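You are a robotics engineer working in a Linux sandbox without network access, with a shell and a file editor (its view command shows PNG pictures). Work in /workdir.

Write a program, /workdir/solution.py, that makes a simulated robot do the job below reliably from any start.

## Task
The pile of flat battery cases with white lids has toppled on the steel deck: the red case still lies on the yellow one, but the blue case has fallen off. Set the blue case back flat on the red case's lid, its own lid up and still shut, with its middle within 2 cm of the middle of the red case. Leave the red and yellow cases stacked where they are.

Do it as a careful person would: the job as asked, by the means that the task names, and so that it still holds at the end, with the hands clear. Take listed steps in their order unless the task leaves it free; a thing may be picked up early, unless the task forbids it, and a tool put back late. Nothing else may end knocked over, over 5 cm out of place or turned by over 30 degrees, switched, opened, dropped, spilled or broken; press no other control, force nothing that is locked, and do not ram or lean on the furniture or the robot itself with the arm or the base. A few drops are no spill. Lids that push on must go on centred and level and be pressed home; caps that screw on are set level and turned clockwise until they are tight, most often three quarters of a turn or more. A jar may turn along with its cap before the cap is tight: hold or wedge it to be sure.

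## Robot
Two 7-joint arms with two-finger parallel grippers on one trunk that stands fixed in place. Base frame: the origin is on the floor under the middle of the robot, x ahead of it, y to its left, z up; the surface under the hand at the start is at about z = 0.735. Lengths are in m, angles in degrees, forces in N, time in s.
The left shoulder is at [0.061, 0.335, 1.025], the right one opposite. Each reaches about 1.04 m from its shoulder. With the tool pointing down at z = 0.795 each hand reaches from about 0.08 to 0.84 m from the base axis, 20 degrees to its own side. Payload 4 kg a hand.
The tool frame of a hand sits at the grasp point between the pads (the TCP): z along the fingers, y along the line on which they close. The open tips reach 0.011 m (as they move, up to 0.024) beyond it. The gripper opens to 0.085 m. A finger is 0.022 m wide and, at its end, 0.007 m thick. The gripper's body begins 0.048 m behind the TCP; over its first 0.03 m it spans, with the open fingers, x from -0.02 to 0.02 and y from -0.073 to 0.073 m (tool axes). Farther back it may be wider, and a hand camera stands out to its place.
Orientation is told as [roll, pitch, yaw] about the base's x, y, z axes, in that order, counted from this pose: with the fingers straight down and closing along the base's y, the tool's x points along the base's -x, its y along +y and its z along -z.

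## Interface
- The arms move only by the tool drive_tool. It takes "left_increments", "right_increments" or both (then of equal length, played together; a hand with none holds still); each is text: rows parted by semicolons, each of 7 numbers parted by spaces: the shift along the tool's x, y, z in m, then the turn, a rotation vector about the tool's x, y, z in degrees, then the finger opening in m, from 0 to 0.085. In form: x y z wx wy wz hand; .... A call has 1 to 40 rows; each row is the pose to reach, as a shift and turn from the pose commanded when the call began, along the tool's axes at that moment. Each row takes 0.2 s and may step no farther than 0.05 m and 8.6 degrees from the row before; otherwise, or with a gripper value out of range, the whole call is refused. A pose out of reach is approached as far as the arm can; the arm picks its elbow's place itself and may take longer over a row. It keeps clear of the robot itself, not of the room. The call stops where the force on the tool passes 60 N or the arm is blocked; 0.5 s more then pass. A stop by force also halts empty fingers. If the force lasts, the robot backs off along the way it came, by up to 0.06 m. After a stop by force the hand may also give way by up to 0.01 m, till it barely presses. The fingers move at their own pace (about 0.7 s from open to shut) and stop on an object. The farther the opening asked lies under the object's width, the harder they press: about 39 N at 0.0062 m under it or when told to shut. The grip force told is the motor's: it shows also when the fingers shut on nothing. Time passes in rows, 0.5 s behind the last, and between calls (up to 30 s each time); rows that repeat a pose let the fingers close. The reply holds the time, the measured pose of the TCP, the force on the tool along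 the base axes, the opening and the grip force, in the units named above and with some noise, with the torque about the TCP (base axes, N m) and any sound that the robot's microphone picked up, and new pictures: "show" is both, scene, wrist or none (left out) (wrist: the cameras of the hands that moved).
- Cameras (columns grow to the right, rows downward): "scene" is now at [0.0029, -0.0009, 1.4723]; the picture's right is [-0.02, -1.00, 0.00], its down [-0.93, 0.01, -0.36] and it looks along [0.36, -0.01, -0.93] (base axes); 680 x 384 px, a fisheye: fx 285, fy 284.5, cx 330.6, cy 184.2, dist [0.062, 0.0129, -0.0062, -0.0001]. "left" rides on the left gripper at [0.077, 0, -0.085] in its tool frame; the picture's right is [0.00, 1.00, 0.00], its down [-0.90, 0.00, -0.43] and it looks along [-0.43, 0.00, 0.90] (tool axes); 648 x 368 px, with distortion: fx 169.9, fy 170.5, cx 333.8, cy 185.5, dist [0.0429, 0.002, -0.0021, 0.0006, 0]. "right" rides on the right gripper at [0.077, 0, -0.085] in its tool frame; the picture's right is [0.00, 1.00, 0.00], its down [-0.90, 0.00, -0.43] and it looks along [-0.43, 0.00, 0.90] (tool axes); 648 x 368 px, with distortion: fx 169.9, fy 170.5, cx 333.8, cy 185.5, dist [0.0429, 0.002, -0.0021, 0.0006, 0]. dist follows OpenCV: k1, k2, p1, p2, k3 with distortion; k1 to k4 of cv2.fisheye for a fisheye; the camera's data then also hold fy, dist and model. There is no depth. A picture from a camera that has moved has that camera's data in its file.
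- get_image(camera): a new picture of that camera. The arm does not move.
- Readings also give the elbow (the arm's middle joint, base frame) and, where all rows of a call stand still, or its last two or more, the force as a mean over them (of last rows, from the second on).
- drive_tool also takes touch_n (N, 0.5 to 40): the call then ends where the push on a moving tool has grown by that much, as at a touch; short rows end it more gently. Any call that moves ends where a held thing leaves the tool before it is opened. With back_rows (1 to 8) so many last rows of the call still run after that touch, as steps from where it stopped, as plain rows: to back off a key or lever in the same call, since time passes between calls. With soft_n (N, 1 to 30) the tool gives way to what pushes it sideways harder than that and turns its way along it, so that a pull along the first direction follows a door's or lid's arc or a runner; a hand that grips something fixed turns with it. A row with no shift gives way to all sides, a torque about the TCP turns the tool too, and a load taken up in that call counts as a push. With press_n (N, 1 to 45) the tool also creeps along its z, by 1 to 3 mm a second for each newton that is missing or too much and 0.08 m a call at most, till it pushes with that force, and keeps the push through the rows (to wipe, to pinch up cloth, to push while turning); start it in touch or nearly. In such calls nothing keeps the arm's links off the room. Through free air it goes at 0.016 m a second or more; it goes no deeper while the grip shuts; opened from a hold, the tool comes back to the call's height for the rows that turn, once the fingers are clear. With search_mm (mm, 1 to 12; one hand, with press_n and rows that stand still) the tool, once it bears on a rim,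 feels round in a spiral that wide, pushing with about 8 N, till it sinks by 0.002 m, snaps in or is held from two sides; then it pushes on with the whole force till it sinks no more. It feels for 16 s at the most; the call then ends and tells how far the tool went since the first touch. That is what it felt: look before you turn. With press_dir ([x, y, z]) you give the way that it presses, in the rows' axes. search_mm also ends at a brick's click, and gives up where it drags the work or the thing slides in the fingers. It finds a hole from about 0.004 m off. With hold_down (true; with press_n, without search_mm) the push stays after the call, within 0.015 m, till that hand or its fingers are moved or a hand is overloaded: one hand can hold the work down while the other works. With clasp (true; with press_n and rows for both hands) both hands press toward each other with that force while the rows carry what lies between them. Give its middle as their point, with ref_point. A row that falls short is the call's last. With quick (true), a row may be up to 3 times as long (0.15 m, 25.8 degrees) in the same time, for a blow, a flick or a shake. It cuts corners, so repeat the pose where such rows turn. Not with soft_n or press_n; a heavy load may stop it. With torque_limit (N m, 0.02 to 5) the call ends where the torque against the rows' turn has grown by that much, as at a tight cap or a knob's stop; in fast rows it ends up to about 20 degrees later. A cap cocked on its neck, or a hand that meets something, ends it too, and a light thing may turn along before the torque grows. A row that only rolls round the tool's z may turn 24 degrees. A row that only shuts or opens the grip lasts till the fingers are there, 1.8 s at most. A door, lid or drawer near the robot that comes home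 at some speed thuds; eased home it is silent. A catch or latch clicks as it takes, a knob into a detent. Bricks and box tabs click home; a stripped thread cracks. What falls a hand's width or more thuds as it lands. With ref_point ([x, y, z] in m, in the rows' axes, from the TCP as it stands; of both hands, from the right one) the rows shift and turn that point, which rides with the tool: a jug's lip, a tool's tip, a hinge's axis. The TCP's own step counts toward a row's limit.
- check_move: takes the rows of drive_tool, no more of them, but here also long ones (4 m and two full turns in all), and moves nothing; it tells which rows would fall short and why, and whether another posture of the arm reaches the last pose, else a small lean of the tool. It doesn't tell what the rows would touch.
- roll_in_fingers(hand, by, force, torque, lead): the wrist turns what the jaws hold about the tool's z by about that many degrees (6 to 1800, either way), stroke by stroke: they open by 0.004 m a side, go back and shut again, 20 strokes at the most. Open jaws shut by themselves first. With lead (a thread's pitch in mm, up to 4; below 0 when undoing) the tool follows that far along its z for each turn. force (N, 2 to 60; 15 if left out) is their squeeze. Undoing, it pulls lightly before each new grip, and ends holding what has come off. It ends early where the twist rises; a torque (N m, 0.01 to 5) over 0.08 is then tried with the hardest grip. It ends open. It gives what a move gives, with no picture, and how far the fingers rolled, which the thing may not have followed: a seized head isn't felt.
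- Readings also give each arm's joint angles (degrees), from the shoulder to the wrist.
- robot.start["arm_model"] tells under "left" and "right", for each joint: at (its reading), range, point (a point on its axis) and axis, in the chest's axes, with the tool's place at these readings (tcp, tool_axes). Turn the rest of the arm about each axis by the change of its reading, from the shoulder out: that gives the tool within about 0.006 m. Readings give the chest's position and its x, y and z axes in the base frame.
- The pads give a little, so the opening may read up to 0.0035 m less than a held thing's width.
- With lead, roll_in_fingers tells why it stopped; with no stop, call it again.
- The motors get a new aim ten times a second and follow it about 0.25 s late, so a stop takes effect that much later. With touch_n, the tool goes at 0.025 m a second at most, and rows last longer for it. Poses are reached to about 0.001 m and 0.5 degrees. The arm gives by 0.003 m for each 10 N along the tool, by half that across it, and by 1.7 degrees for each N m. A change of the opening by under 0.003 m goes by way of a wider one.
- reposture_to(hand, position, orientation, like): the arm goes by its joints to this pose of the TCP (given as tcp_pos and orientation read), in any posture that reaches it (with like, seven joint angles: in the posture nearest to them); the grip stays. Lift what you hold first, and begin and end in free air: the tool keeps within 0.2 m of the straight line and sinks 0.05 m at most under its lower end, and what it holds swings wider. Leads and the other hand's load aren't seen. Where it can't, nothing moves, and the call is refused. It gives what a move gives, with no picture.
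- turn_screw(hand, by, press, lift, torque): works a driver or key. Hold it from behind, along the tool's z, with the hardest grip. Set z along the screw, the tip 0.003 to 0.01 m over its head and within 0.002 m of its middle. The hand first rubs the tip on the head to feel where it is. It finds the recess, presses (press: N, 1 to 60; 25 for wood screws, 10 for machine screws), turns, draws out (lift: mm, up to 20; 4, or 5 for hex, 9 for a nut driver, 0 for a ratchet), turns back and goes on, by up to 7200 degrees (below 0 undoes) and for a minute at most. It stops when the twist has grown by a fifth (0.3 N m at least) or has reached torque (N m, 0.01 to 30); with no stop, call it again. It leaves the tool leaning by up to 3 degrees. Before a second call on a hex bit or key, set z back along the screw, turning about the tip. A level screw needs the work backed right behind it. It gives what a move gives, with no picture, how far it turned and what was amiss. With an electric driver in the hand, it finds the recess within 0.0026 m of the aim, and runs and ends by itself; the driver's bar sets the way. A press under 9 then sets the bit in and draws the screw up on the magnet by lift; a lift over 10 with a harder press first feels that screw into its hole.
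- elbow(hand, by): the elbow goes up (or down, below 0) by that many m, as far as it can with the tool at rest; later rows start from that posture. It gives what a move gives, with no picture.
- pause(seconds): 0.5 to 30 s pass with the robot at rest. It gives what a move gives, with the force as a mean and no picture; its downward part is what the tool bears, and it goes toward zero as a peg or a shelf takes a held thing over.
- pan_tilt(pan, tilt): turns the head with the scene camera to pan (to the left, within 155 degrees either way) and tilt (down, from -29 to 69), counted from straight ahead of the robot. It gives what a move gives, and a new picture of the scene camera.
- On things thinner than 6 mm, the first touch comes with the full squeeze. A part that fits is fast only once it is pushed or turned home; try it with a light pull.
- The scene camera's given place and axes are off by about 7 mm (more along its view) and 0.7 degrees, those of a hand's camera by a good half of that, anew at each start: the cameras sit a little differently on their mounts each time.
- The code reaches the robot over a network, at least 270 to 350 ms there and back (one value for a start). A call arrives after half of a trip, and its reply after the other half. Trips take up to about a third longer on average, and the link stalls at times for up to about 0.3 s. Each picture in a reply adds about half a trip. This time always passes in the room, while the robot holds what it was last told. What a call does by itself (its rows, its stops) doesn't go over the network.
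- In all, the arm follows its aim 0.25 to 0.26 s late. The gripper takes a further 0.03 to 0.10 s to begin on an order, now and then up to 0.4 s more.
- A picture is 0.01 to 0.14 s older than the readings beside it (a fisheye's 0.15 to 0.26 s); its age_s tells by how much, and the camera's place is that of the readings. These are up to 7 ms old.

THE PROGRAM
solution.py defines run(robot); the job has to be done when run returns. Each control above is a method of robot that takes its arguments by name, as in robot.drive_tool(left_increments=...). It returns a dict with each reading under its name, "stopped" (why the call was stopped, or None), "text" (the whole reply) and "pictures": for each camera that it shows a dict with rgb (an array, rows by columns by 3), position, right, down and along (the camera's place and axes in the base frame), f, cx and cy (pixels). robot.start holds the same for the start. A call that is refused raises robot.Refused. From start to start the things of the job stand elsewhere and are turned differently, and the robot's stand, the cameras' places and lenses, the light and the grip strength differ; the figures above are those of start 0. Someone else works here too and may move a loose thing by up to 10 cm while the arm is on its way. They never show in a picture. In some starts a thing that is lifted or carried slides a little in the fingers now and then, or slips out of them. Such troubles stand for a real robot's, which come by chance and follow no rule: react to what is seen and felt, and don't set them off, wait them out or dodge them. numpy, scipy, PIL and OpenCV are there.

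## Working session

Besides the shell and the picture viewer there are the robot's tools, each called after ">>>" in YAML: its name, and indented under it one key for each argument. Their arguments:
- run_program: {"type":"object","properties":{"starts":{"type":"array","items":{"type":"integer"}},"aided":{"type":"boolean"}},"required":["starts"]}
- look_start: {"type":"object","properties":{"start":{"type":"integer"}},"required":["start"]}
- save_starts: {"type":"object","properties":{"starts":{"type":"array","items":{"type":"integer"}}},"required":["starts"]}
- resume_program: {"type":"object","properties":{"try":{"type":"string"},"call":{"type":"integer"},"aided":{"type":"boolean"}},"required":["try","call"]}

Start 0 reads:
clock: 0.0
left_tcp_pos: [0.5287, 0.1259, 0.9692]
left_orientation: [0.0, 0.0, 0.0]
left_force: [-0.3, 0.8, 0.5]
left_wrist_torque: [0.0, -0.02, 0.0]
left_grip_width: 0.0853
left_grip_force: 0.1
left_joint angles: [5.7, 34.4, -30.7, 78.3, 17.6, 72.0, 142.6]
left_elbow: [0.2931, 0.3126, 1.3749]
right_tcp_pos: [0.453, -0.3668, 1.0499]
right_orientation: [0.0, -0.1, 0.1]
right_force: [0.2, -0.1, -0.2]
right_wrist_torque: [-0.01, -0.01, 0.0]
right_grip_width: 0.0853
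right_grip_force: 0.0
right_joint angles: [46.3, 22.0, 73.6, 93.5, -21.4, 80.6, -150.2]
right_elbow: [0.1809, -0.2179, 1.4105]
chest position: [0.0002, -0.0001, 1.0248]
chest axes: [[1.0, 0.0004, 0.0], [-0.0004, 1.0, 0.0], [0.0, 0.0, 1.0]]
head pan, tilt: [-0.9, 68.8]
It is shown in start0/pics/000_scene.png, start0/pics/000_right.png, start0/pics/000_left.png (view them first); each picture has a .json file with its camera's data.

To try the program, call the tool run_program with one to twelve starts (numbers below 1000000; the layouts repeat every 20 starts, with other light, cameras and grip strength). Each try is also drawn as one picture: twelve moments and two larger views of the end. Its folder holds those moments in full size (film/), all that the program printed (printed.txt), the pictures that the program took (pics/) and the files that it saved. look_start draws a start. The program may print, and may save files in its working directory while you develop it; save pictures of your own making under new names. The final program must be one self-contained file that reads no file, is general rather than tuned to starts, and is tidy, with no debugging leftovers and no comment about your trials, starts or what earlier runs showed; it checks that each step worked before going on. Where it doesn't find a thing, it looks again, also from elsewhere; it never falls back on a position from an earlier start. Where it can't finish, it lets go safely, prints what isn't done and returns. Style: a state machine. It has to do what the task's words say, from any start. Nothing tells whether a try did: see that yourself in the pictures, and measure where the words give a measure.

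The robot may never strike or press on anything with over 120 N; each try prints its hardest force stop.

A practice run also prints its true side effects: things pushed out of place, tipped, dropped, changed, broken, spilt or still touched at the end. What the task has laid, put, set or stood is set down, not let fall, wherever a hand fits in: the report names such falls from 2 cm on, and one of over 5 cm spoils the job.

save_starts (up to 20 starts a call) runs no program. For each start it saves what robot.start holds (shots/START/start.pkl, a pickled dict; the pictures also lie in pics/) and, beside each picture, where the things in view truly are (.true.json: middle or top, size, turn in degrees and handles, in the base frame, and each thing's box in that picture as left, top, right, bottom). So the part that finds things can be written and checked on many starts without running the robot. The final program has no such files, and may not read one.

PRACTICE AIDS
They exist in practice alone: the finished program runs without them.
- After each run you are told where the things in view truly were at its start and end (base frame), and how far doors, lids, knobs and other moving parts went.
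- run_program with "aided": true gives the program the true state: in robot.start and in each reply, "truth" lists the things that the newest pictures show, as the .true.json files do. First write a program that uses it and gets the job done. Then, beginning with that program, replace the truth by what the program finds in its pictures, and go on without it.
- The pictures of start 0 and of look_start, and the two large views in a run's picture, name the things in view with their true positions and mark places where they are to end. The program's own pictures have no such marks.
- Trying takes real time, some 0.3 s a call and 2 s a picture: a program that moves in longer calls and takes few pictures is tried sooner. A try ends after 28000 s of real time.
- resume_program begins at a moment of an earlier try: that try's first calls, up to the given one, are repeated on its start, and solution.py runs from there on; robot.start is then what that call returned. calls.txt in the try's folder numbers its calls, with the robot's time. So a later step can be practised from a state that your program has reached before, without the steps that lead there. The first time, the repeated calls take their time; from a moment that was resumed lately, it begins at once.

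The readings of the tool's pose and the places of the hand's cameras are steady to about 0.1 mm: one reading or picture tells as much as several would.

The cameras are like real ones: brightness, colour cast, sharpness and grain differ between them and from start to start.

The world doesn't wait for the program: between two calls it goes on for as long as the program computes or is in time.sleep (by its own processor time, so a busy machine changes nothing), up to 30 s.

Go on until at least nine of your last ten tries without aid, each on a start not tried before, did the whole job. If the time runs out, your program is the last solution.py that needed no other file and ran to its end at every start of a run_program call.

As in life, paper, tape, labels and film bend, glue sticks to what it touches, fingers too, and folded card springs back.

```bash
cd /workdir; ls -laR . | head -50; cat start0/pics/*.json; nproc; python3 -V; pip list 2>/dev/null
```

```text
.:
total 16
drwxr-xr-x  4 agent agent 4096 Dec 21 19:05 .
drwxr-xr-x 22 root  root  4096 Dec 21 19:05 ..
drwxr-xr-x  2 agent agent 4096 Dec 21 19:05 pics
drwxr-xr-x  3 agent agent 4096 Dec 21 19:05 start0

./pics:
total 8
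drwxr-xr-x 2 agent agent 4096 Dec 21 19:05 .
drwxr-xr-x 4 agent agent 4096 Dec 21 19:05 ..

./start0:
total 12
drwxr-xr-x 3 agent agent 4096 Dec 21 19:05 .
drwxr-xr-x 4 agent agent 4096 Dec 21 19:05 ..
drwxr-xr-x 2 agent agent 4096 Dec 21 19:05 pics

./start0/pics:
total 920
drwxr-xr-x 2 agent agent   4096 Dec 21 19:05 .
drwxr-xr-x 3 agent agent   4096 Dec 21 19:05 ..
-rw-r--r-- 1 agent agent    272 Jan  1  1970 000_left.json
-rw-r--r-- 1 agent agent 294092 Jan  1  1970 000_left.png
-rw-r--r-- 1 agent agent    275 Jan  1  1970 000_right.json
-rw-r--r-- 1 agent agent 289010 Jan  1  1970 000_right.png
-rw-r--r-- 1 agent agent    275 Jan  1  1970 000_scene.json
-rw-r--r-- 1 agent agent 332902 Jan  1  1970 000_scene.png
{"position": [0.4526, 0.1268, 1.054], "right": [-0.0015, 1.0, -0.0015], "down": [0.9031, 0.002, 0.4294], "along": [0.4294, -0.0007, -0.9031], "f": 169.9, "cx": 333.8, "cy": 185.5, "fy": 170.5, "dist": [0.0429, 0.002, -0.0021, 0.0006, 0], "model": "radial", "age_s": 0.049}{"position": [0.3758, -0.3668, 1.1348], "right": [-0.0019, 1.0, -0.0016], "down": [0.9025, 0.0024, 0.4307], "along": [0.4307, -0.0007, -0.9025], "f": 169.9, "cx": 333.8, "cy": 185.5, "fy": 170.5, "dist": [0.0429, 0.002, -0.0021, 0.0006, 0], "model": "radial", "age_s": 0.028}{"position": [0.0029, -0.0009, 1.4723], "right": [-0.0157, -0.9999, 0.0], "down": [-0.9319, 0.0146, -0.3624], "along": [0.3623, -0.0057, -0.932], "f": 285.0, "cx": 330.6, "cy": 184.2, "fy": 284.5, "dist": [0.062, 0.0129, -0.0062, -0.0001], "model": "fisheye", "age_s": 0.235}2
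Python 3.13.15
```

View /workdir/start0/pics/000_scene.png

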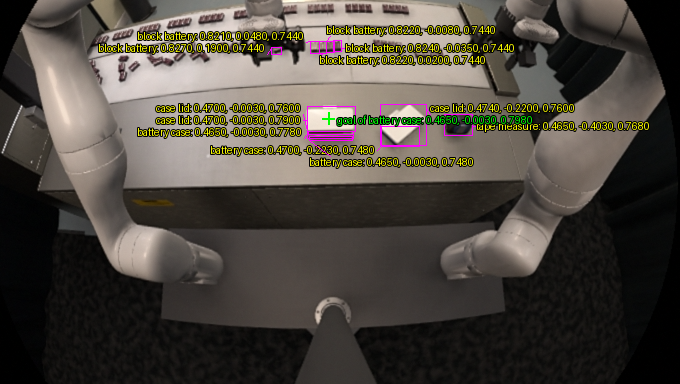

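View /workdir/start0/pics/000_left.png

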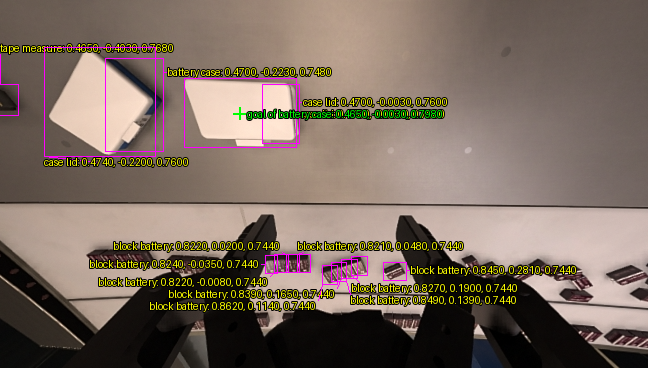

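View /workdir/start0/pics/000_right.png

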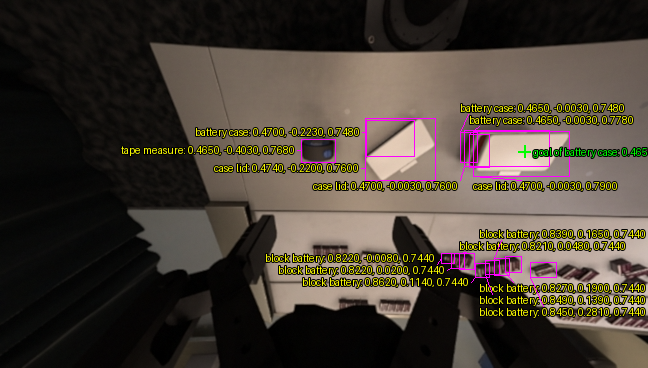

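>>> save_starts:
  starts: [0,1,2,3,4,5,6,7,8,9,10,11,12,13,14,15,16,17,18,19]

```text
shots/0: start.pkl, pics/000_scene.true.json, pics/000_right.true.json, pics/000_left.true.json
shots/1: start.pkl, pics/000_scene.true.json, pics/000_right.true.json, pics/000_left.true.json
shots/2: start.pkl, pics/000_scene.true.json, pics/000_right.true.json, pics/000_left.true.json
shots/3: start.pkl, pics/000_scene.true.json, pics/000_right.true.json, pics/000_left.true.json
shots/4: start.pkl, pics/000_scene.true.json, pics/000_right.true.json, pics/000_left.true.json
shots/5: start.pkl, pics/000_scene.true.json, pics/000_right.true.json, pics/000_left.true.json
shots/6: start.pkl, pics/000_scene.true.json, pics/000_right.true.json, pics/000_left.true.json
shots/7: start.pkl, pics/000_scene.true.json, pics/000_right.true.json, pics/000_left.true.json
shots/8: start.pkl, pics/000_scene.true.json, pics/000_right.true.json, pics/000_left.true.json
shots/9: start.pkl, pics/000_scene.true.json, pics/000_right.true.json, pics/000_left.true.json
shots/10: start.pkl, pics/000_scene.true.json, pics/000_right.true.json, pics/000_left.true.json
shots/11: start.pkl, pics/000_scene.true.json, pics/000_right.true.json, pics/000_left.true.json
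shots/12: start.pkl, pics/000_scene.true.json, pics/000_right.true.json, pics/000_left.true.json
shots/13: start.pkl, pics/000_scene.true.json, pics/000_right.true.json, pics/000_left.true.json
shots/14: start.pkl, pics/000_scene.true.json, pics/000_right.true.json, pics/000_left.true.json
shots/15: start.pkl, pics/000_scene.true.json, pics/000_right.true.json, pics/000_left.true.json
shots/16: start.pkl, pics/000_scene.true.json, pics/000_right.true.json, pics/000_left.true.json
shots/17: start.pkl, pics/000_scene.true.json, pics/000_right.true.json, pics/000_left.true.json
shots/18: start.pkl, pics/000_scene.true.json, pics/000_right.true.json, pics/000_left.true.json
shots/19: start.pkl, pics/000_scene.true.json, pics/000_right.true.json, pics/000_left.true.json
```

```bash
cd /workdir; ls shots/0/pics; cat shots/0/pics/000_scene.true.json; python3 -c "
import pickle
s=pickle.load(open('shots/0/start.pkl','rb'))
for k,v in s.items():
    if k=='pictures':
        for c,p in v.items(): print(c,{a:(b.shape if a=='rgb' else b) for a,b in p.items()})
    else: print(k,repr(v))
"; python3 -c "import cv2,scipy,numpy;print(cv2.__version__,scipy.__version__,numpy.__version__)"; python3 -c "import matplotlib"
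```

```text
000_left.json
000_left.png
000_left.true.json
000_right.json
000_right.png
000_right.true.json
000_scene.json
000_scene.png
000_scene.true.json
{"time_s": 0.0, "things": [{"name": "battery case", "centre": [0.47, -0.223, 0.748], "size": [0.128, 0.066, 0.026], "yaw": 130.0, "tilt": 0, "foot_top_z": [0.735, 0.761], "box": [381, 126, 419, 146]}, {"name": "battery case", "centre": [0.465, -0.003, 0.778], "size": [0.128, 0.066, 0.026], "yaw": 90.0, "tilt": 0, "foot_top_z": [0.765, 0.791], "box": [308, 131, 353, 134]}, {"name": "case lid", "centre": [0.47, -0.003, 0.79], "size": [0.135, 0.082, 0.01], "yaw": 90.0, "tilt": 0, "foot_top_z": [0.785, 0.795], "box": [307, 106, 355, 131]}, {"name": "case lid", "centre": [0.47, -0.003, 0.76], "size": [0.135, 0.082, 0.01], "yaw": 90.0, "tilt": 0, "foot_top_z": [0.755, 0.765], "box": [307, 131, 353, 138]}, {"name": "battery case", "centre": [0.465, -0.003, 0.748], "size": [0.128, 0.066, 0.026], "yaw": 90.0, "tilt": 0, "foot_top_z": [0.735, 0.761], "box": [309, 136, 352, 140]}, {"name": "tape measure", "centre": [0.465, -0.403, 0.768], "size": [0.072, 0.032, 0.067], "yaw": 90.0, "tilt": 1, "foot_top_z": [0.735, 0.802], "box": [444, 114, 472, 135]}, {"name": "case lid", "centre": [0.474, -0.22, 0.76], "size": [0.135, 0.082, 0.01], "yaw": 130.0, "tilt": 0, "foot_top_z": [0.755, 0.765], "box": [380, 104, 426, 145]}, {"name": "block battery", "centre": [0.821, 0.048, 0.744], "size": [0.026, 0.048, 0.017], "yaw": 93.0, "tilt": 0, "foot_top_z": [0.735, 0.752], "box": [310, 41, 319, 53]}, {"name": "block battery", "centre": [0.827, 0.19, 0.744], "size": [0.026, 0.048, 0.017], "yaw": 114.0, "tilt": 0, "foot_top_z": [0.735, 0.752], "box": [271, 47, 281, 54]}, {"name": "block battery", "centre": [0.822, 0.02, 0.744], "size": [0.026, 0.048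, 0.017], "yaw": 93.0, "tilt": 0, "foot_top_z": [0.735, 0.752], "box": [319, 41, 326, 53]}, {"name": "block battery", "centre": [0.839, 0.165, 0.744], "size": [0.026, 0.048, 0.017], "yaw": 115.0, "tilt": 0, "foot_top_z": [0.735, 0.752]}, {"name": "block battery", "centre": [0.849, 0.139, 0.744], "size": [0.026, 0.048, 0.017], "yaw": 113.0, "tilt": 0, "foot_top_z": [0.735, 0.752]}, {"name": "block battery", "centre": [0.822, -0.008, 0.744], "size": [0.026, 0.048, 0.017], "yaw": 93.0, "tilt": 0, "foot_top_z": [0.735, 0.752], "box": [326, 41, 334, 52]}, {"name": "block battery", "centre": [0.862, 0.114, 0.744], "size": [0.026, 0.048, 0.017], "yaw": 114.0, "tilt": 0, "foot_top_z": [0.735, 0.752]}, {"name": "block battery", "centre": [0.824, -0.035, 0.744], "size": [0.026, 0.048, 0.017], "yaw": 94.0, "tilt": 0, "foot_top_z": [0.735, 0.752], "box": [333, 40, 341, 51]}, {"name": "block battery", "centre": [0.845, 0.281, 0.744], "size": [0.026, 0.048, 0.017], "yaw": 35.0, "tilt": 0, "foot_top_z": [0.735, 0.752]}]}stopped None
text 'clock: 0.0\nleft_tcp_pos: [0.5287, 0.1259, 0.9692]\nleft_orientation: [0.0, 0.0, 0.0]\nleft_force: [-0.3, 0.8, 0.5]\nleft_wrist_torque: [0.0, -0.02, 0.0]\nleft_grip_width: 0.0853\nleft_grip_force: 0.1\nleft_joint angles: [5.7, 34.4, -30.7, 78.3, 17.6, 72.0, 142.6]\nleft_elbow: [0.2931, 0.3126, 1.3749]\nright_tcp_pos: [0.453, -0.3668, 1.0499]\nright_orientation: [0.0, -0.1, 0.1]\nright_force: [0.2, -0.1, -0.2]\nright_wrist_torque: [-0.01, -0.01, 0.0]\nright_grip_width: 0.0853\nright_grip_force: 0.0\nright_joint angles: [46.3, 22.0, 73.6, 93.5, -21.4, 80.6, -150.2]\nright_elbow: [0.1809, -0.2179, 1.4105]\nchest position: [0.0002, -0.0001, 1.0248]\nchest axes: [[1.0, 0.0004, 0.0], [-0.0004, 1.0, 0.0], [0.0, 0.0, 1.0]]\nhead pan, tilt: [-0.9, 68.8]'
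clock 0.0
left_tcp_pos [0.5287, 0.1259, 0.9692]
left_orientation [0.0, 0.0, 0.0]
left_force [-0.3, 0.8, 0.5]
left_wrist_torque [0.0, -0.02, 0.0]
left_grip_width 0.0853
left_grip_force 0.1
left_joint angles [5.7, 34.4, -30.7, 78.3, 17.6, 72.0, 142.6]
left_elbow [0.2931, 0.3126, 1.3749]
right_tcp_pos [0.453, -0.3668, 1.0499]
right_orientation [0.0, -0.1, 0.1]
right_force [0.2, -0.1, -0.2]
right_wrist_torque [-0.01, -0.01, 0.0]
right_grip_width 0.0853
right_grip_force 0.0
right_joint angles [46.3, 22.0, 73.6, 93.5, -21.4, 80.6, -150.2]
right_elbow [0.1809, -0.2179, 1.4105]
chest position [0.0002, -0.0001, 1.0248]
chest axes [[1.0, 0.0004, 0.0], [-0.0004, 1.0, 0.0], [0.0, 0.0, 1.0]]
head pan, tilt [-0.9, 68.8]
scene {'position': array([ 2.9000e-03, -9.0000e-04,  1.4723e+00]), 'right': array([-0.0157, -0.9999,  0.    ]), 'down': array([-0.9319,  0.0146, -0.3624]), 'along': array([ 0.3623, -0.0057, -0.932 ]), 'f': 285.0, 'cx': 330.6, 'cy': 184.2, 'fy': 284.5, 'dist': array([ 0.062 ,  0.0129, -0.0062, -0.0001]), 'model': 'fisheye', 'age_s': 0.235, 'rgb': (384, 680, 3)}
right {'position': array([ 0.3758, -0.3668,  1.1348]), 'right': array([-0.0019,  1.    , -0.0016]), 'down': array([0.9025, 0.0024, 0.4307]), 'along': array([ 4.307e-01, -7.000e-04, -9.025e-01]), 'f': 169.9, 'cx': 333.8, 'cy': 185.5, 'fy': 170.5, 'dist': array([ 0.0429,  0.002 , -0.0021,  0.0006,  0.    ]), 'model': 'radial', 'age_s': 0.028, 'rgb': (368, 648, 3)}
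left {'position': array([0.4526, 0.1268, 1.054 ]), 'right': array([-0.0015,  1.    , -0.0015]), 'down': array([0.9031, 0.002 , 0.4294]), 'along': array([ 4.294e-01, -7.000e-04, -9.031e-01]), 'f': 169.9, 'cx': 333.8, 'cy': 185.5, 'fy': 170.5, 'dist': array([ 0.0429,  0.002 , -0.0021,  0.0006,  0.    ]), 'model': 'radial', 'age_s': 0.049, 'rgb': (368, 648, 3)}
arm_model {'left': {'at': [5.72, 34.39, -30.65, 78.29, 17.62, 72.04, 142.61], 'range': [[-175.0, 175.0], [-126.0, 126.0], [-175.0, 175.0], [2.0, 145.0], [-175.0, 175.0], [-117.0, 117.0], [-175.0, 175.0]], 'point': [[0.06, 0.33, -0.1284], [0.0605, 0.3353, 0.0], [0.1794, 0.3298, 0.1736], [0.2944, 0.3128, 0.3491], [0.4488, 0.1873, 0.2866], [0.5287, 0.126, 0.254], [0.5286, 0.1258, 0.0865]], 'axis': [[0.0, 0.0, -1.0], [0.0997, 0.995, 0.0], [0.562, -0.0563, 0.8252], [0.5044, 0.8141, -0.2879], [0.756, -0.5774, -0.3083], [0.607, 0.7947, 0.0], [0.0, 0.0, -1.0]], 'slides': [False, False, False, False, False, False, False], 'tcp': [0.5286, 0.1258, -0.0555], 'tool_axes': [[-1.0, -0.0003, 0.0], [-0.0003, 1.0, 0.0], [0.0, 0.0, -1.0]]}, 'right': {'at': [46.3, 22.05, 73.6, 93.5, -21.41, 80.58, -150.23], 'range': [[-175.0, 175.0], [-126.0, 126.0], [-175.0, 175.0], [2.0, 145.0], [-175.0, 175.0], [-117.0, 117.0], [-175.0, 175.0]], 'point': [[0.06, -0.33, -0.1284], [0.0639, -0.3337, 0.0], [0.1231, -0.281, 0.195], [0.1802, -0.2186, 0.3877], [0.3615, -0.3152, 0.3516], [0.4523, -0.3669, 0.3344], [0.4526, -0.3669, 0.1669]], 'axis': [[0.0, 0.0, 1.0], [-0.7229, 0.6909, 0.0], [-0.2594, -0.2714, -0.9269], [0.4102, 0.8379, -0.3601], [-0.8569, 0.4893, 0.1623], [0.4959, 0.8684, 0.0002], [-0.0012, 0.0005, 1.0]], 'slides': [False, False, False, False, False, False, False], 'tcp': [0.4528, -0.3669, 0.0249], 'tool_axes': [[-1.0, -0.0007, -0.0012], [-0.0007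, 1.0, -0.0005], [0.0012, -0.0005, -1.0]]}}
4.12.0 1.16.1 2.3.5Traceback (most recent call last):
  File "<string>", line 1, in <module>
    import matplotlib
ModuleNotFoundError: No module named 'matplotlib'
```

```bash
cd /workdir; cat > show_truth.py <<'E'
import json,pickle,sys,glob,os
for s in sorted(map(int,os.listdir('shots'))):
    st=pickle.load(open(f'shots/{s}/start.pkl','rb'))
    print('==',s,st['left_tcp_pos'],st['left_orientation'],st['right_tcp_pos'],st['right_orientation'],st['head pan, tilt'],st['chest position'], st['pictures']['scene']['position'])
    seen=set()
    for c in ('scene','left','right'):
        for t in json.load(open(f'shots/{s}/pics/000_{c}.true.json'))['things']:
            k=(t['name'],tuple(t['centre']))
            if k in seen or t['name']=='block battery': continue
            seen.add(k); print('   ',t['name'],t['centre'],t['size'],t['yaw'],t['tilt'])
E
python3 show_truth.py
python3 - <<'E'
import pickle,numpy as np
from PIL import Image
for part in range(2):
  ims=[pickle.load(open(f'shots/{s}/start.pkl','rb'))['pictures']['scene']['rgb'][:260,60:620] for s in range(part*10,part*10+10)]
  ims+= [np.zeros_like(ims[0])]*2
  Image.fromarray(np.vstack([np.hstack(ims[i*3:i*3+3]) for i in range(4)])).save(f'pics/m{part}.png')
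E
```

```text
== 0 [0.5287, 0.1259, 0.9692] [0.0, 0.0, 0.0] [0.453, -0.3668, 1.0499] [0.0, -0.1, 0.1] [-0.9, 68.8] [0.0002, -0.0001, 1.0248] [ 2.9000e-03 -9.0000e-04  1.4723e+00]
    battery case [0.47, -0.223, 0.748] [0.128, 0.066, 0.026] 130.0 0
    battery case [0.465, -0.003, 0.778] [0.128, 0.066, 0.026] 90.0 0
    case lid [0.47, -0.003, 0.79] [0.135, 0.082, 0.01] 90.0 0
    case lid [0.47, -0.003, 0.76] [0.135, 0.082, 0.01] 90.0 0
    battery case [0.465, -0.003, 0.748] [0.128, 0.066, 0.026] 90.0 0
    tape measure [0.465, -0.403, 0.768] [0.072, 0.032, 0.067] 90.0 1
    case lid [0.474, -0.22, 0.76] [0.135, 0.082, 0.01] 130.0 0
== 1 [0.5362, 0.0882, 0.9944] [0.0, 0.0, 0.0] [0.4918, -0.3588, 1.0155] [0.0, -0.1, 0.1] [-4.4, 63.4] [-0.0001, 0.0002, 1.0248] [ 0.0101 -0.0051  1.4782]
    battery case [0.394, -0.18, 0.748] [0.128, 0.066, 0.026] 130.0 0
    battery case [0.389, 0.04, 0.778] [0.128, 0.066, 0.026] 90.0 0
    case lid [0.394, 0.04, 0.79] [0.135, 0.082, 0.01] 90.0 0
    tape measure [0.389, -0.36, 0.768] [0.072, 0.032, 0.067] 90.0 1
    case lid [0.394, 0.04, 0.76] [0.135, 0.082, 0.01] 90.0 0
    battery case [0.389, 0.04, 0.748] [0.128, 0.066, 0.026] 90.0 0
    case lid [0.398, -0.177, 0.76] [0.135, 0.082, 0.01] 130.0 0
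== 2 [0.5098, 0.1885, 0.9592] [0.0, 0.0, 0.0] [0.5553, -0.2914, 0.9547] [0.0, 0.0, 0.0] [-26.9, 52.3] [-0.0002, -0.0001, 1.0247] [ 0.0152 -0.0361  1.4924]
    battery case [0.47, -0.165, 0.748] [0.128, 0.066, 0.026] 130.0 0
    battery case [0.465, 0.055, 0.778] [0.128, 0.066, 0.026] 90.0 0
    tape measure [0.465, -0.345, 0.768] [0.072, 0.032, 0.067] 90.0 1
    case lid [0.47, 0.055, 0.79] [0.135, 0.082, 0.01] 90.0 0
    case lid [0.47, 0.055, 0.76] [0.135, 0.082, 0.01] 90.0 0
    case lid [0.474, -0.162, 0.76] [0.135, 0.082, 0.01] 130.0 0
    battery case [0.465, 0.055, 0.748] [0.128, 0.066, 0.026] 90.0 0
== 3 [0.5236, 0.1448, 0.9818] [0.0, 0.0, 0.0] [0.5555, -0.291, 0.9819] [0.0, 0.0, 0.0] [25.4, 47.4] [0.0, -0.0002, 1.0248] [0.0206 0.0364 1.4995]
    battery case [0.547, -0.18, 0.748] [0.128, 0.066, 0.026] 130.0 0
    battery case [0.542, 0.04, 0.778] [0.128, 0.066, 0.026] 90.0 0
    case lid [0.547, 0.04, 0.79] [0.135, 0.082, 0.01] 90.0 0
    tape measure [0.542, -0.36, 0.768] [0.072, 0.032, 0.067] 90.0 1
    case lid [0.547, 0.04, 0.76] [0.135, 0.082, 0.01] 90.0 0
    case lid [0.551, -0.177, 0.76] [0.135, 0.082, 0.01] 130.0 0
    battery case [0.542, 0.04, 0.748] [0.128, 0.066, 0.026] 90.0 0
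== 4 [0.4482, 0.1028, 1.039] [0.0, 0.0, 0.1] [0.5886, -0.398, 0.9419] [0.0, -0.1, 0.0] [-4.9, 33.9] [-0.0002, -0.0, 1.0247] [ 0.0391 -0.0081  1.5207]
    battery case [0.47, -0.229, 0.748] [0.128, 0.066, 0.026] 130.0 0
    battery case [0.465, -0.009, 0.778] [0.128, 0.066, 0.026] 90.0 0
    tape measure [0.465, -0.409, 0.768] [0.072, 0.032, 0.067] 90.0 1
    case lid [0.47, -0.009, 0.79] [0.135, 0.082, 0.01] 90.0 0
    case lid [0.474, -0.226, 0.76] [0.135, 0.082, 0.01] 130.0 0
    case lid [0.47, -0.009, 0.76] [0.135, 0.082, 0.01] 90.0 0
    battery case [0.465, -0.009, 0.748] [0.128, 0.066, 0.026] 90.0 0
== 5 [0.5517, 0.2985, 0.9725] [0.0, -0.1, 0.1] [0.5235, -0.1461, 0.959] [0.0, 0.0, 0.0] [-6.5, 40.3] [-0.0, -0.0, 1.0249] [ 0.0345 -0.0103  1.5103]
    battery case [0.52, -0.032, 0.748] [0.128, 0.066, 0.026] 130.0 0
    battery case [0.515, 0.188, 0.778] [0.128, 0.066, 0.026] 90.0 0
    tape measure [0.515, -0.212, 0.768] [0.072, 0.032, 0.067] 90.0 1
    case lid [0.52, 0.188, 0.79] [0.135, 0.082, 0.01] 90.0 0
    case lid [0.524, -0.029, 0.76] [0.135, 0.082, 0.01] 130.0 0
    case lid [0.52, 0.188, 0.76] [0.135, 0.082, 0.01] 90.0 0
    battery case [0.515, 0.188, 0.748] [0.128, 0.066, 0.026] 90.0 0
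== 6 [0.5108, 0.1854, 1.0258] [0.0, 0.0, 0.0] [0.498, -0.2184, 1.0454] [0.0, -0.1, 0.0] [27.7, 63.6] [0.0001, 0.0, 1.0247] [0.0024 0.0307 1.478 ]
    battery case [0.47, -0.102, 0.748] [0.128, 0.066, 0.026] 130.0 0
    battery case [0.465, 0.118, 0.778] [0.128, 0.066, 0.026] 90.0 0
    case lid [0.47, 0.118, 0.79] [0.135, 0.082, 0.01] 90.0 0
    case lid [0.47, 0.118, 0.76] [0.135, 0.082, 0.01] 90.0 0
    tape measure [0.465, -0.282, 0.768] [0.072, 0.032, 0.067] 90.0 1
    battery case [0.465, 0.118, 0.748] [0.128, 0.066, 0.026] 90.0 0
    case lid [0.474, -0.099, 0.76] [0.135, 0.082, 0.01] 130.0 0
== 7 [0.5222, 0.1502, 0.9765] [0.0, 0.0, 0.0] [0.4706, -0.272, 1.043] [0.0, 0.0, 0.0] [-7.7, 46.8] [0.0001, -0.0001, 1.0248] [ 0.0327 -0.012   1.496 ]
    battery case [0.556, -0.13, 0.748] [0.128, 0.066, 0.026] 130.0 0
    battery case [0.551, 0.09, 0.778] [0.128, 0.066, 0.026] 90.0 0
    case lid [0.556, 0.09, 0.79] [0.135, 0.082, 0.01] 90.0 0
    case lid [0.556, 0.09, 0.76] [0.135, 0.082, 0.01] 90.0 0
    battery case [0.551, 0.09, 0.748] [0.128, 0.066, 0.026] 90.0 0
    tape measure [0.551, -0.31, 0.768] [0.072, 0.032, 0.067] 90.0 1
    case lid [0.56, -0.127, 0.76] [0.135, 0.082, 0.01] 130.0 0
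== 8 [0.5017, 0.5781, 1.0512] [0.0, 0.0, 0.0] [0.4595, -0.0144, 0.9733] [0.0, 0.0, 0.0] [35.0, 47.5] [-0.0, 0.0, 1.0249] [0.0134 0.0486 1.4993]
    battery case [0.47, 0.102, 0.748] [0.128, 0.066, 0.026] 130.0 0
    battery case [0.465, 0.322, 0.778] [0.128, 0.066, 0.026] 90.0 0
    tape measure [0.465, -0.078, 0.768] [0.072, 0.032, 0.067] 90.0 1
    case lid [0.474, 0.105, 0.76] [0.135, 0.082, 0.01] 130.0 0
    case lid [0.47, 0.322, 0.79] [0.135, 0.082, 0.01] 90.0 0
    case lid [0.47, 0.322, 0.76] [0.135, 0.082, 0.01] 90.0 0
    battery case [0.465, 0.322, 0.748] [0.128, 0.066, 0.026] 90.0 0
== 9 [0.5201, 0.1573, 0.9623] [0.0, 0.0, 0.0] [0.4778, -0.2591, 1.0455] [0.0, -0.1, 0.0] [13.3, 59.5] [-0.0, 0.0, 1.0247] [0.0134 0.0165 1.4829]
    battery case [0.349, -0.13, 0.748] [0.128, 0.066, 0.026] 130.0 0
    battery case [0.344, 0.09, 0.778] [0.128, 0.066, 0.026] 90.0 0
    case lid [0.349, 0.09, 0.79] [0.135, 0.082, 0.01] 90.0 0
    case lid [0.349, 0.09, 0.76] [0.135, 0.082, 0.01] 90.0 0
    battery case [0.344, 0.09, 0.748] [0.128, 0.066, 0.026] 90.0 0
    tape measure [0.344, -0.31, 0.768] [0.072, 0.032, 0.067] 90.0 1
    case lid [0.353, -0.127, 0.76] [0.135, 0.082, 0.01] 130.0 0
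== 10 [0.4591, 0.0267, 0.949] [0.0, 0.0, 0.0] [0.4953, -0.5665, 0.9868] [0.0, 0.0, 0.0] [-41.4, 42.2] [-0.0002, -0.0, 1.0249] [ 0.0112 -0.0592  1.5073]
    battery case [0.47, -0.293, 0.748] [0.128, 0.066, 0.026] 130.0 0
    battery case [0.465, -0.073, 0.778] [0.128, 0.066, 0.026] 90.0 0
    case lid [0.47, -0.073, 0.79] [0.135, 0.082, 0.01] 90.0 0
    case lid [0.47, -0.073, 0.76] [0.135, 0.082, 0.01] 90.0 0
    battery case [0.465, -0.073, 0.748] [0.128, 0.066, 0.026] 90.0 0
    tape measure [0.465, -0.473, 0.768] [0.072, 0.032, 0.067] 90.0 1
    case lid [0.474, -0.29, 0.76] [0.135, 0.082, 0.01] 130.0 0
== 11 [0.5375, 0.3227, 0.9466] [0.0, 0.0, 0.0] [0.5241, -0.1424, 0.986] [-0.1, 0.0, 0.1] [33.0, 68.8] [0.0002, -0.0001, 1.0249] [-0.0067  0.032   1.4723]
    battery case [0.507, -0.08, 0.748] [0.128, 0.066, 0.026] 130.0 0
    battery case [0.502, 0.14, 0.778] [0.128, 0.066, 0.026] 90.0 0
    case lid [0.511, -0.077, 0.76] [0.135, 0.082, 0.01] 130.0 0
    case lid [0.507, 0.14, 0.79] [0.135, 0.082, 0.01] 90.0 0
    tape measure [0.502, -0.26, 0.768] [0.072, 0.032, 0.067] 90.0 1
    case lid [0.507, 0.14, 0.76] [0.135, 0.082, 0.01] 90.0 0
    battery case [0.502, 0.14, 0.748] [0.128, 0.066, 0.026] 90.0 0
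== 12 [0.4585, 0.0361, 0.9822] [0.0, 0.0, 0.0] [0.5619, -0.4506, 0.9873] [0.0, 0.0, 0.1] [-20.0, 33.6] [-0.0001, -0.0, 1.0249] [ 0.0339 -0.0328  1.5213]
    battery case [0.47, -0.216, 0.748] [0.128, 0.066, 0.026] 130.0 0
    battery case [0.465, 0.004, 0.778] [0.128, 0.066, 0.026] 90.0 0
    case lid [0.47, 0.004, 0.79] [0.135, 0.082, 0.01] 90.0 0
    case lid [0.47, 0.004, 0.76] [0.135, 0.082, 0.01] 90.0 0
    battery case [0.465, 0.004, 0.748] [0.128, 0.066, 0.026] 90.0 0
    tape measure [0.465, -0.396, 0.768] [0.072, 0.032, 0.067] 90.0 1
    case lid [0.474, -0.213, 0.76] [0.135, 0.082, 0.01] 130.0 0
== 13 [0.521, 0.1543, 0.9785] [0.0, 0.0, 0.0] [0.5355, -0.3262, 0.9603] [0.0, 0.0, 0.0] [-36.5, 42.0] [0.0001, -0.0001, 1.0248] [ 0.0162 -0.0533  1.5077]
    battery case [0.418, -0.13, 0.748] [0.128, 0.066, 0.026] 130.0 0
    battery case [0.413, 0.09, 0.778] [0.128, 0.066, 0.026] 90.0 0
    case lid [0.418, 0.09, 0.79] [0.135, 0.082, 0.01] 90.0 0
    tape measure [0.413, -0.31, 0.768] [0.072, 0.032, 0.067] 90.0 1
    case lid [0.418, 0.09, 0.76] [0.135, 0.082, 0.01] 90.0 0
    battery case [0.413, 0.09, 0.748] [0.128, 0.066, 0.026] 90.0 0
    case lid [0.422, -0.127, 0.76] [0.135, 0.082, 0.01] 130.0 0
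== 14 [0.4594, -0.0087, 0.9493] [0.0, 0.0, 0.0] [0.4782, -0.5809, 1.0156] [0.0, 0.0, 0.0] [-33.2, 40.5] [0.0002, 0.0, 1.0248] [ 0.02   -0.0497  1.51  ]
    battery case [0.47, -0.322, 0.748] [0.128, 0.066, 0.026] 130.0 0
    battery case [0.465, -0.102, 0.778] [0.128, 0.066, 0.026] 90.0 0
    case lid [0.47, -0.102, 0.79] [0.135, 0.082, 0.01] 90.0 0
    case lid [0.47, -0.102, 0.76] [0.135, 0.082, 0.01] 90.0 0
    battery case [0.465, -0.102, 0.748] [0.128, 0.066, 0.026] 90.0 0
    tape measure [0.465, -0.502, 0.768] [0.072, 0.032, 0.067] 90.0 1
    case lid [0.474, -0.319, 0.76] [0.135, 0.082, 0.01] 130.0 0
== 15 [0.5208, 0.1549, 0.9592] [0.0, 0.0, 0.1] [0.5453, -0.3098, 0.9886] [0.0, -0.1, 0.0] [-20.4, 68.8] [-0.0001, 0.0001, 1.0247] [-8.0000e-04 -2.0500e-02  1.4723e+00]
    battery case [0.342, -0.13, 0.748] [0.128, 0.066, 0.026] 130.0 0
    battery case [0.337, 0.09, 0.778] [0.128, 0.066, 0.026] 90.0 0
    case lid [0.342, 0.09, 0.79] [0.135, 0.082, 0.01] 90.0 0
    case lid [0.342, 0.09, 0.76] [0.135, 0.082, 0.01] 90.0 0
    battery case [0.337, 0.09, 0.748] [0.128, 0.066, 0.026] 90.0 0
    tape measure [0.337, -0.31, 0.768] [0.072, 0.032, 0.067] 90.0 1
    case lid [0.346, -0.127, 0.76] [0.135, 0.082, 0.01] 130.0 0
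== 16 [0.4979, 0.2177, 1.0285] [0.0, 0.0, 0.0] [0.4972, -0.2201, 1.0391] [0.0, -0.1, 0.0] [21.6, 68.8] [0.0001, 0.0001, 1.0248] [-1.3000e-03  2.1700e-02  1.4723e+00]
    battery case [0.47, -0.08, 0.748] [0.128, 0.066, 0.026] 130.0 0
    battery case [0.465, 0.14, 0.778] [0.128, 0.066, 0.026] 90.0 0
    case lid [0.47, 0.14, 0.79] [0.135, 0.082, 0.01] 90.0 0
    tape measure [0.465, -0.26, 0.768] [0.072, 0.032, 0.067] 90.0 1
    case lid [0.47, 0.14, 0.76] [0.135, 0.082, 0.01] 90.0 0
    battery case [0.465, 0.14, 0.748] [0.128, 0.066, 0.026] 90.0 0
    case lid [0.474, -0.077, 0.76] [0.135, 0.082, 0.01] 130.0 0
== 17 [0.4909, 0.2331, 1.048] [0.0, 0.0, 0.0] [0.516, -0.1701, 1.0138] [0.0, 0.0, 0.0] [20.6, 50.7] [0.0, -0.0, 1.0245] [0.0227 0.0296 1.4915]
    battery case [0.445, -0.08, 0.748] [0.128, 0.066, 0.026] 130.0 0
    battery case [0.44, 0.14, 0.778] [0.128, 0.066, 0.026] 90.0 0
    tape measure [0.44, -0.26, 0.768] [0.072, 0.032, 0.067] 90.0 1
    case lid [0.449, -0.077, 0.76] [0.135, 0.082, 0.01] 130.0 0
    case lid [0.445, 0.14, 0.79] [0.135, 0.082, 0.01] 90.0 0
    case lid [0.445, 0.14, 0.76] [0.135, 0.082, 0.01] 90.0 0
    battery case [0.44, 0.14, 0.748] [0.128, 0.066, 0.026] 90.0 0
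== 18 [0.5318, 0.3319, 1.0124] [0.0, 0.0, 0.0] [0.5314, -0.1134, 0.9692] [0.0, 0.0, 0.0] [14.9, 68.8] [0.0001, -0.0001, 1.0248] [9.0000e-04 1.5200e-02 1.4723e+00]
    battery case [0.47, -0.054, 0.748] [0.128, 0.066, 0.026] 130.0 0
    battery case [0.465, 0.166, 0.778] [0.128, 0.066, 0.026] 90.0 0
    case lid [0.474, -0.051, 0.76] [0.135, 0.082, 0.01] 130.0 0
    tape measure [0.465, -0.234, 0.768] [0.072, 0.032, 0.067] 90.0 1
    case lid [0.47, 0.166, 0.79] [0.135, 0.082, 0.01] 90.0 0
    case lid [0.47, 0.166, 0.76] [0.135, 0.082, 0.01] 90.0 0
    battery case [0.465, 0.166, 0.748] [0.128, 0.066, 0.026] 90.0 0
== 19 [0.4471, 0.1073, 1.0443] [-0.1, 0.0, 0.0] [0.4968, -0.2205, 1.0014] [0.0, 0.0, 0.0] [-16.4, 38.3] [-0.0001, 0.0002, 1.0249] [ 0.0328 -0.0261  1.5135]
    battery case [0.642, -0.18, 0.748] [0.128, 0.066, 0.026] 130.0 0
    battery case [0.637, 0.04, 0.778] [0.128, 0.066, 0.026] 90.0 0
    case lid [0.646, -0.177, 0.76] [0.135, 0.082, 0.01] 130.0 0
    tape measure [0.637, -0.36, 0.768] [0.072, 0.032, 0.067] 90.0 1
    case lid [0.642, 0.04, 0.79] [0.135, 0.082, 0.01] 90.0 0
    case lid [0.642, 0.04, 0.76] [0.135, 0.082, 0.01] 90.0 0
    battery case [0.637, 0.04, 0.748] [0.128, 0.066, 0.026] 90.0 0
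```

View /workdir/pics/m0.png

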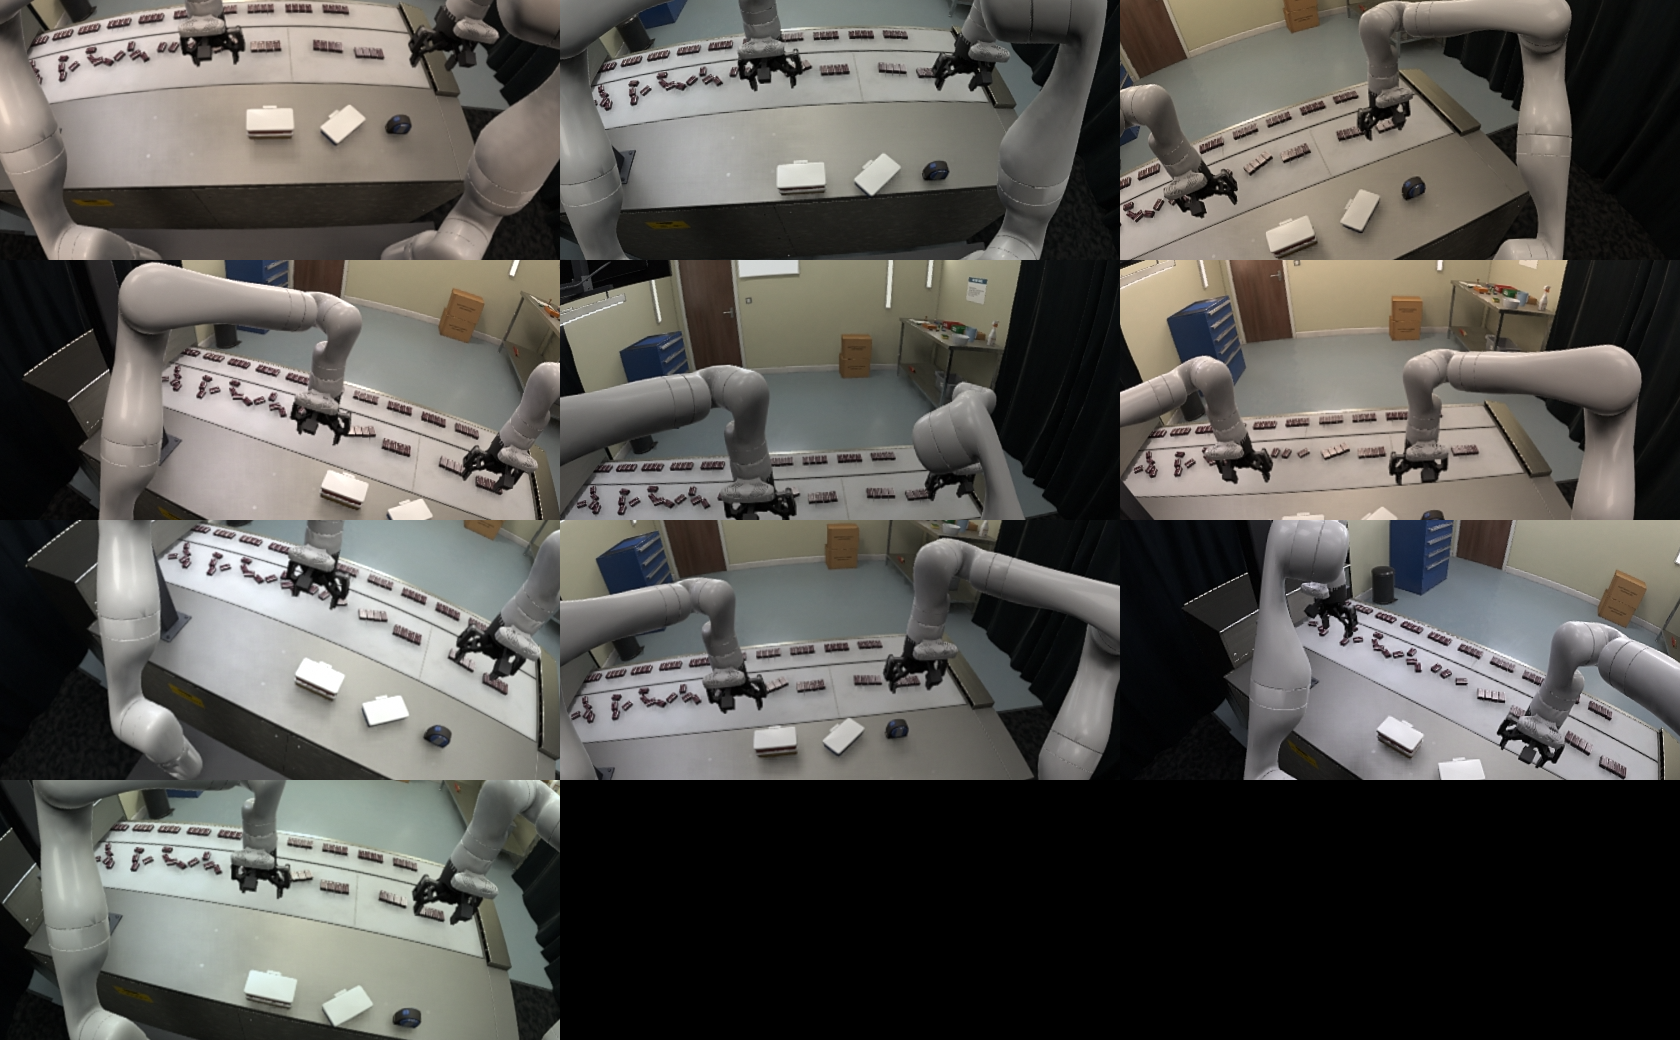

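View /workdir/pics/m1.png

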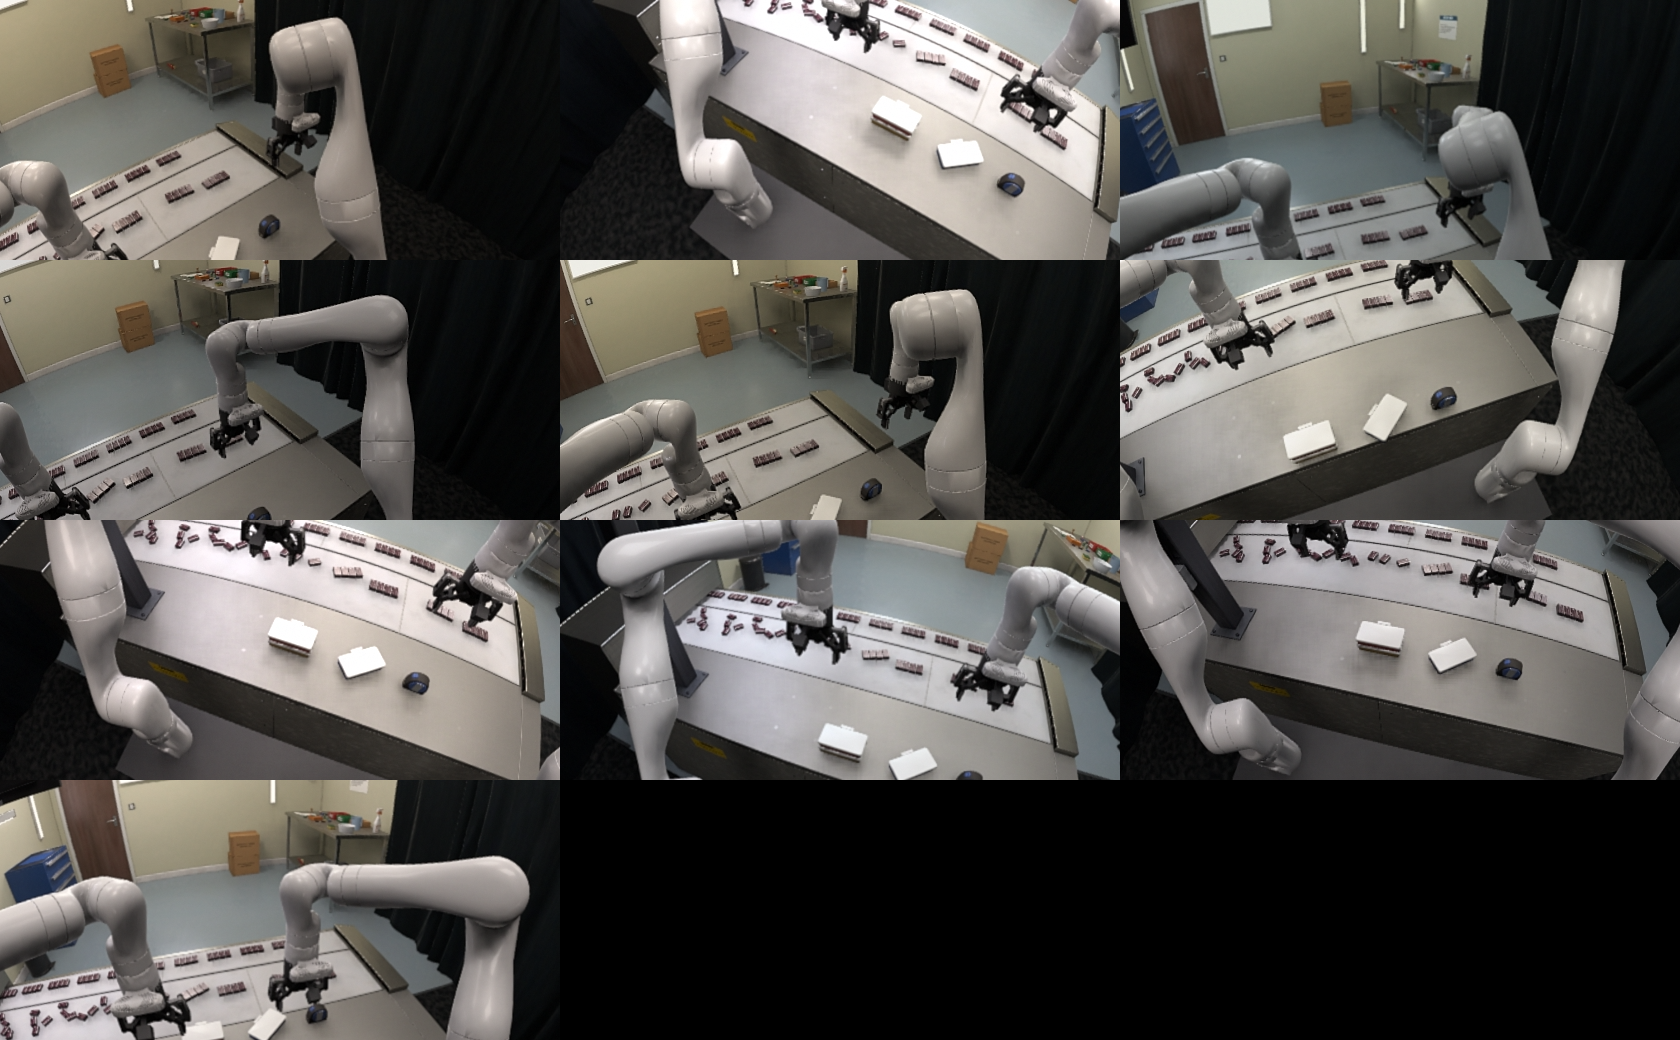

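```bash
cd /workdir; python3 - <<'E'
import pickle,numpy as np,json,cv2
from PIL import Image
tiles=[]
for s,c in [(0,'left'),(0,'right'),(5,'right'),(8,'right'),(10,'left'),(14,'left'),(19,'left'),(19,'right'),(15,'left'),(18,'right')]:
    im=pickle.load(open(f'shots/{s}/start.pkl','rb'))['pictures'][c]['rgb']
    T=json.load(open(f'shots/{s}/pics/000_{c}.true.json'))['things']
    b=np.array([t['box'] for t in T if 'case' in t['name'] and 'box' in t])
    x0,y0=b[:,:2].min(0);x1,y1=b[:,2:].max(0)
    cx,cy=(x0+x1)//2,(y0+y1)//2
    cr=cv2.getRectSubPix(im,(320,140),(float(cx),float(cy)))
    tiles.append(cv2.resize(cr,None,fx=2.5,fy=2.5,interpolation=cv2.INTER_CUBIC))
Image.fromarray(np.vstack([np.hstack(tiles[i*2:i*2+2]) for i in range(5)])).save('pics/z.png')
E
```

```text
(no output)
```

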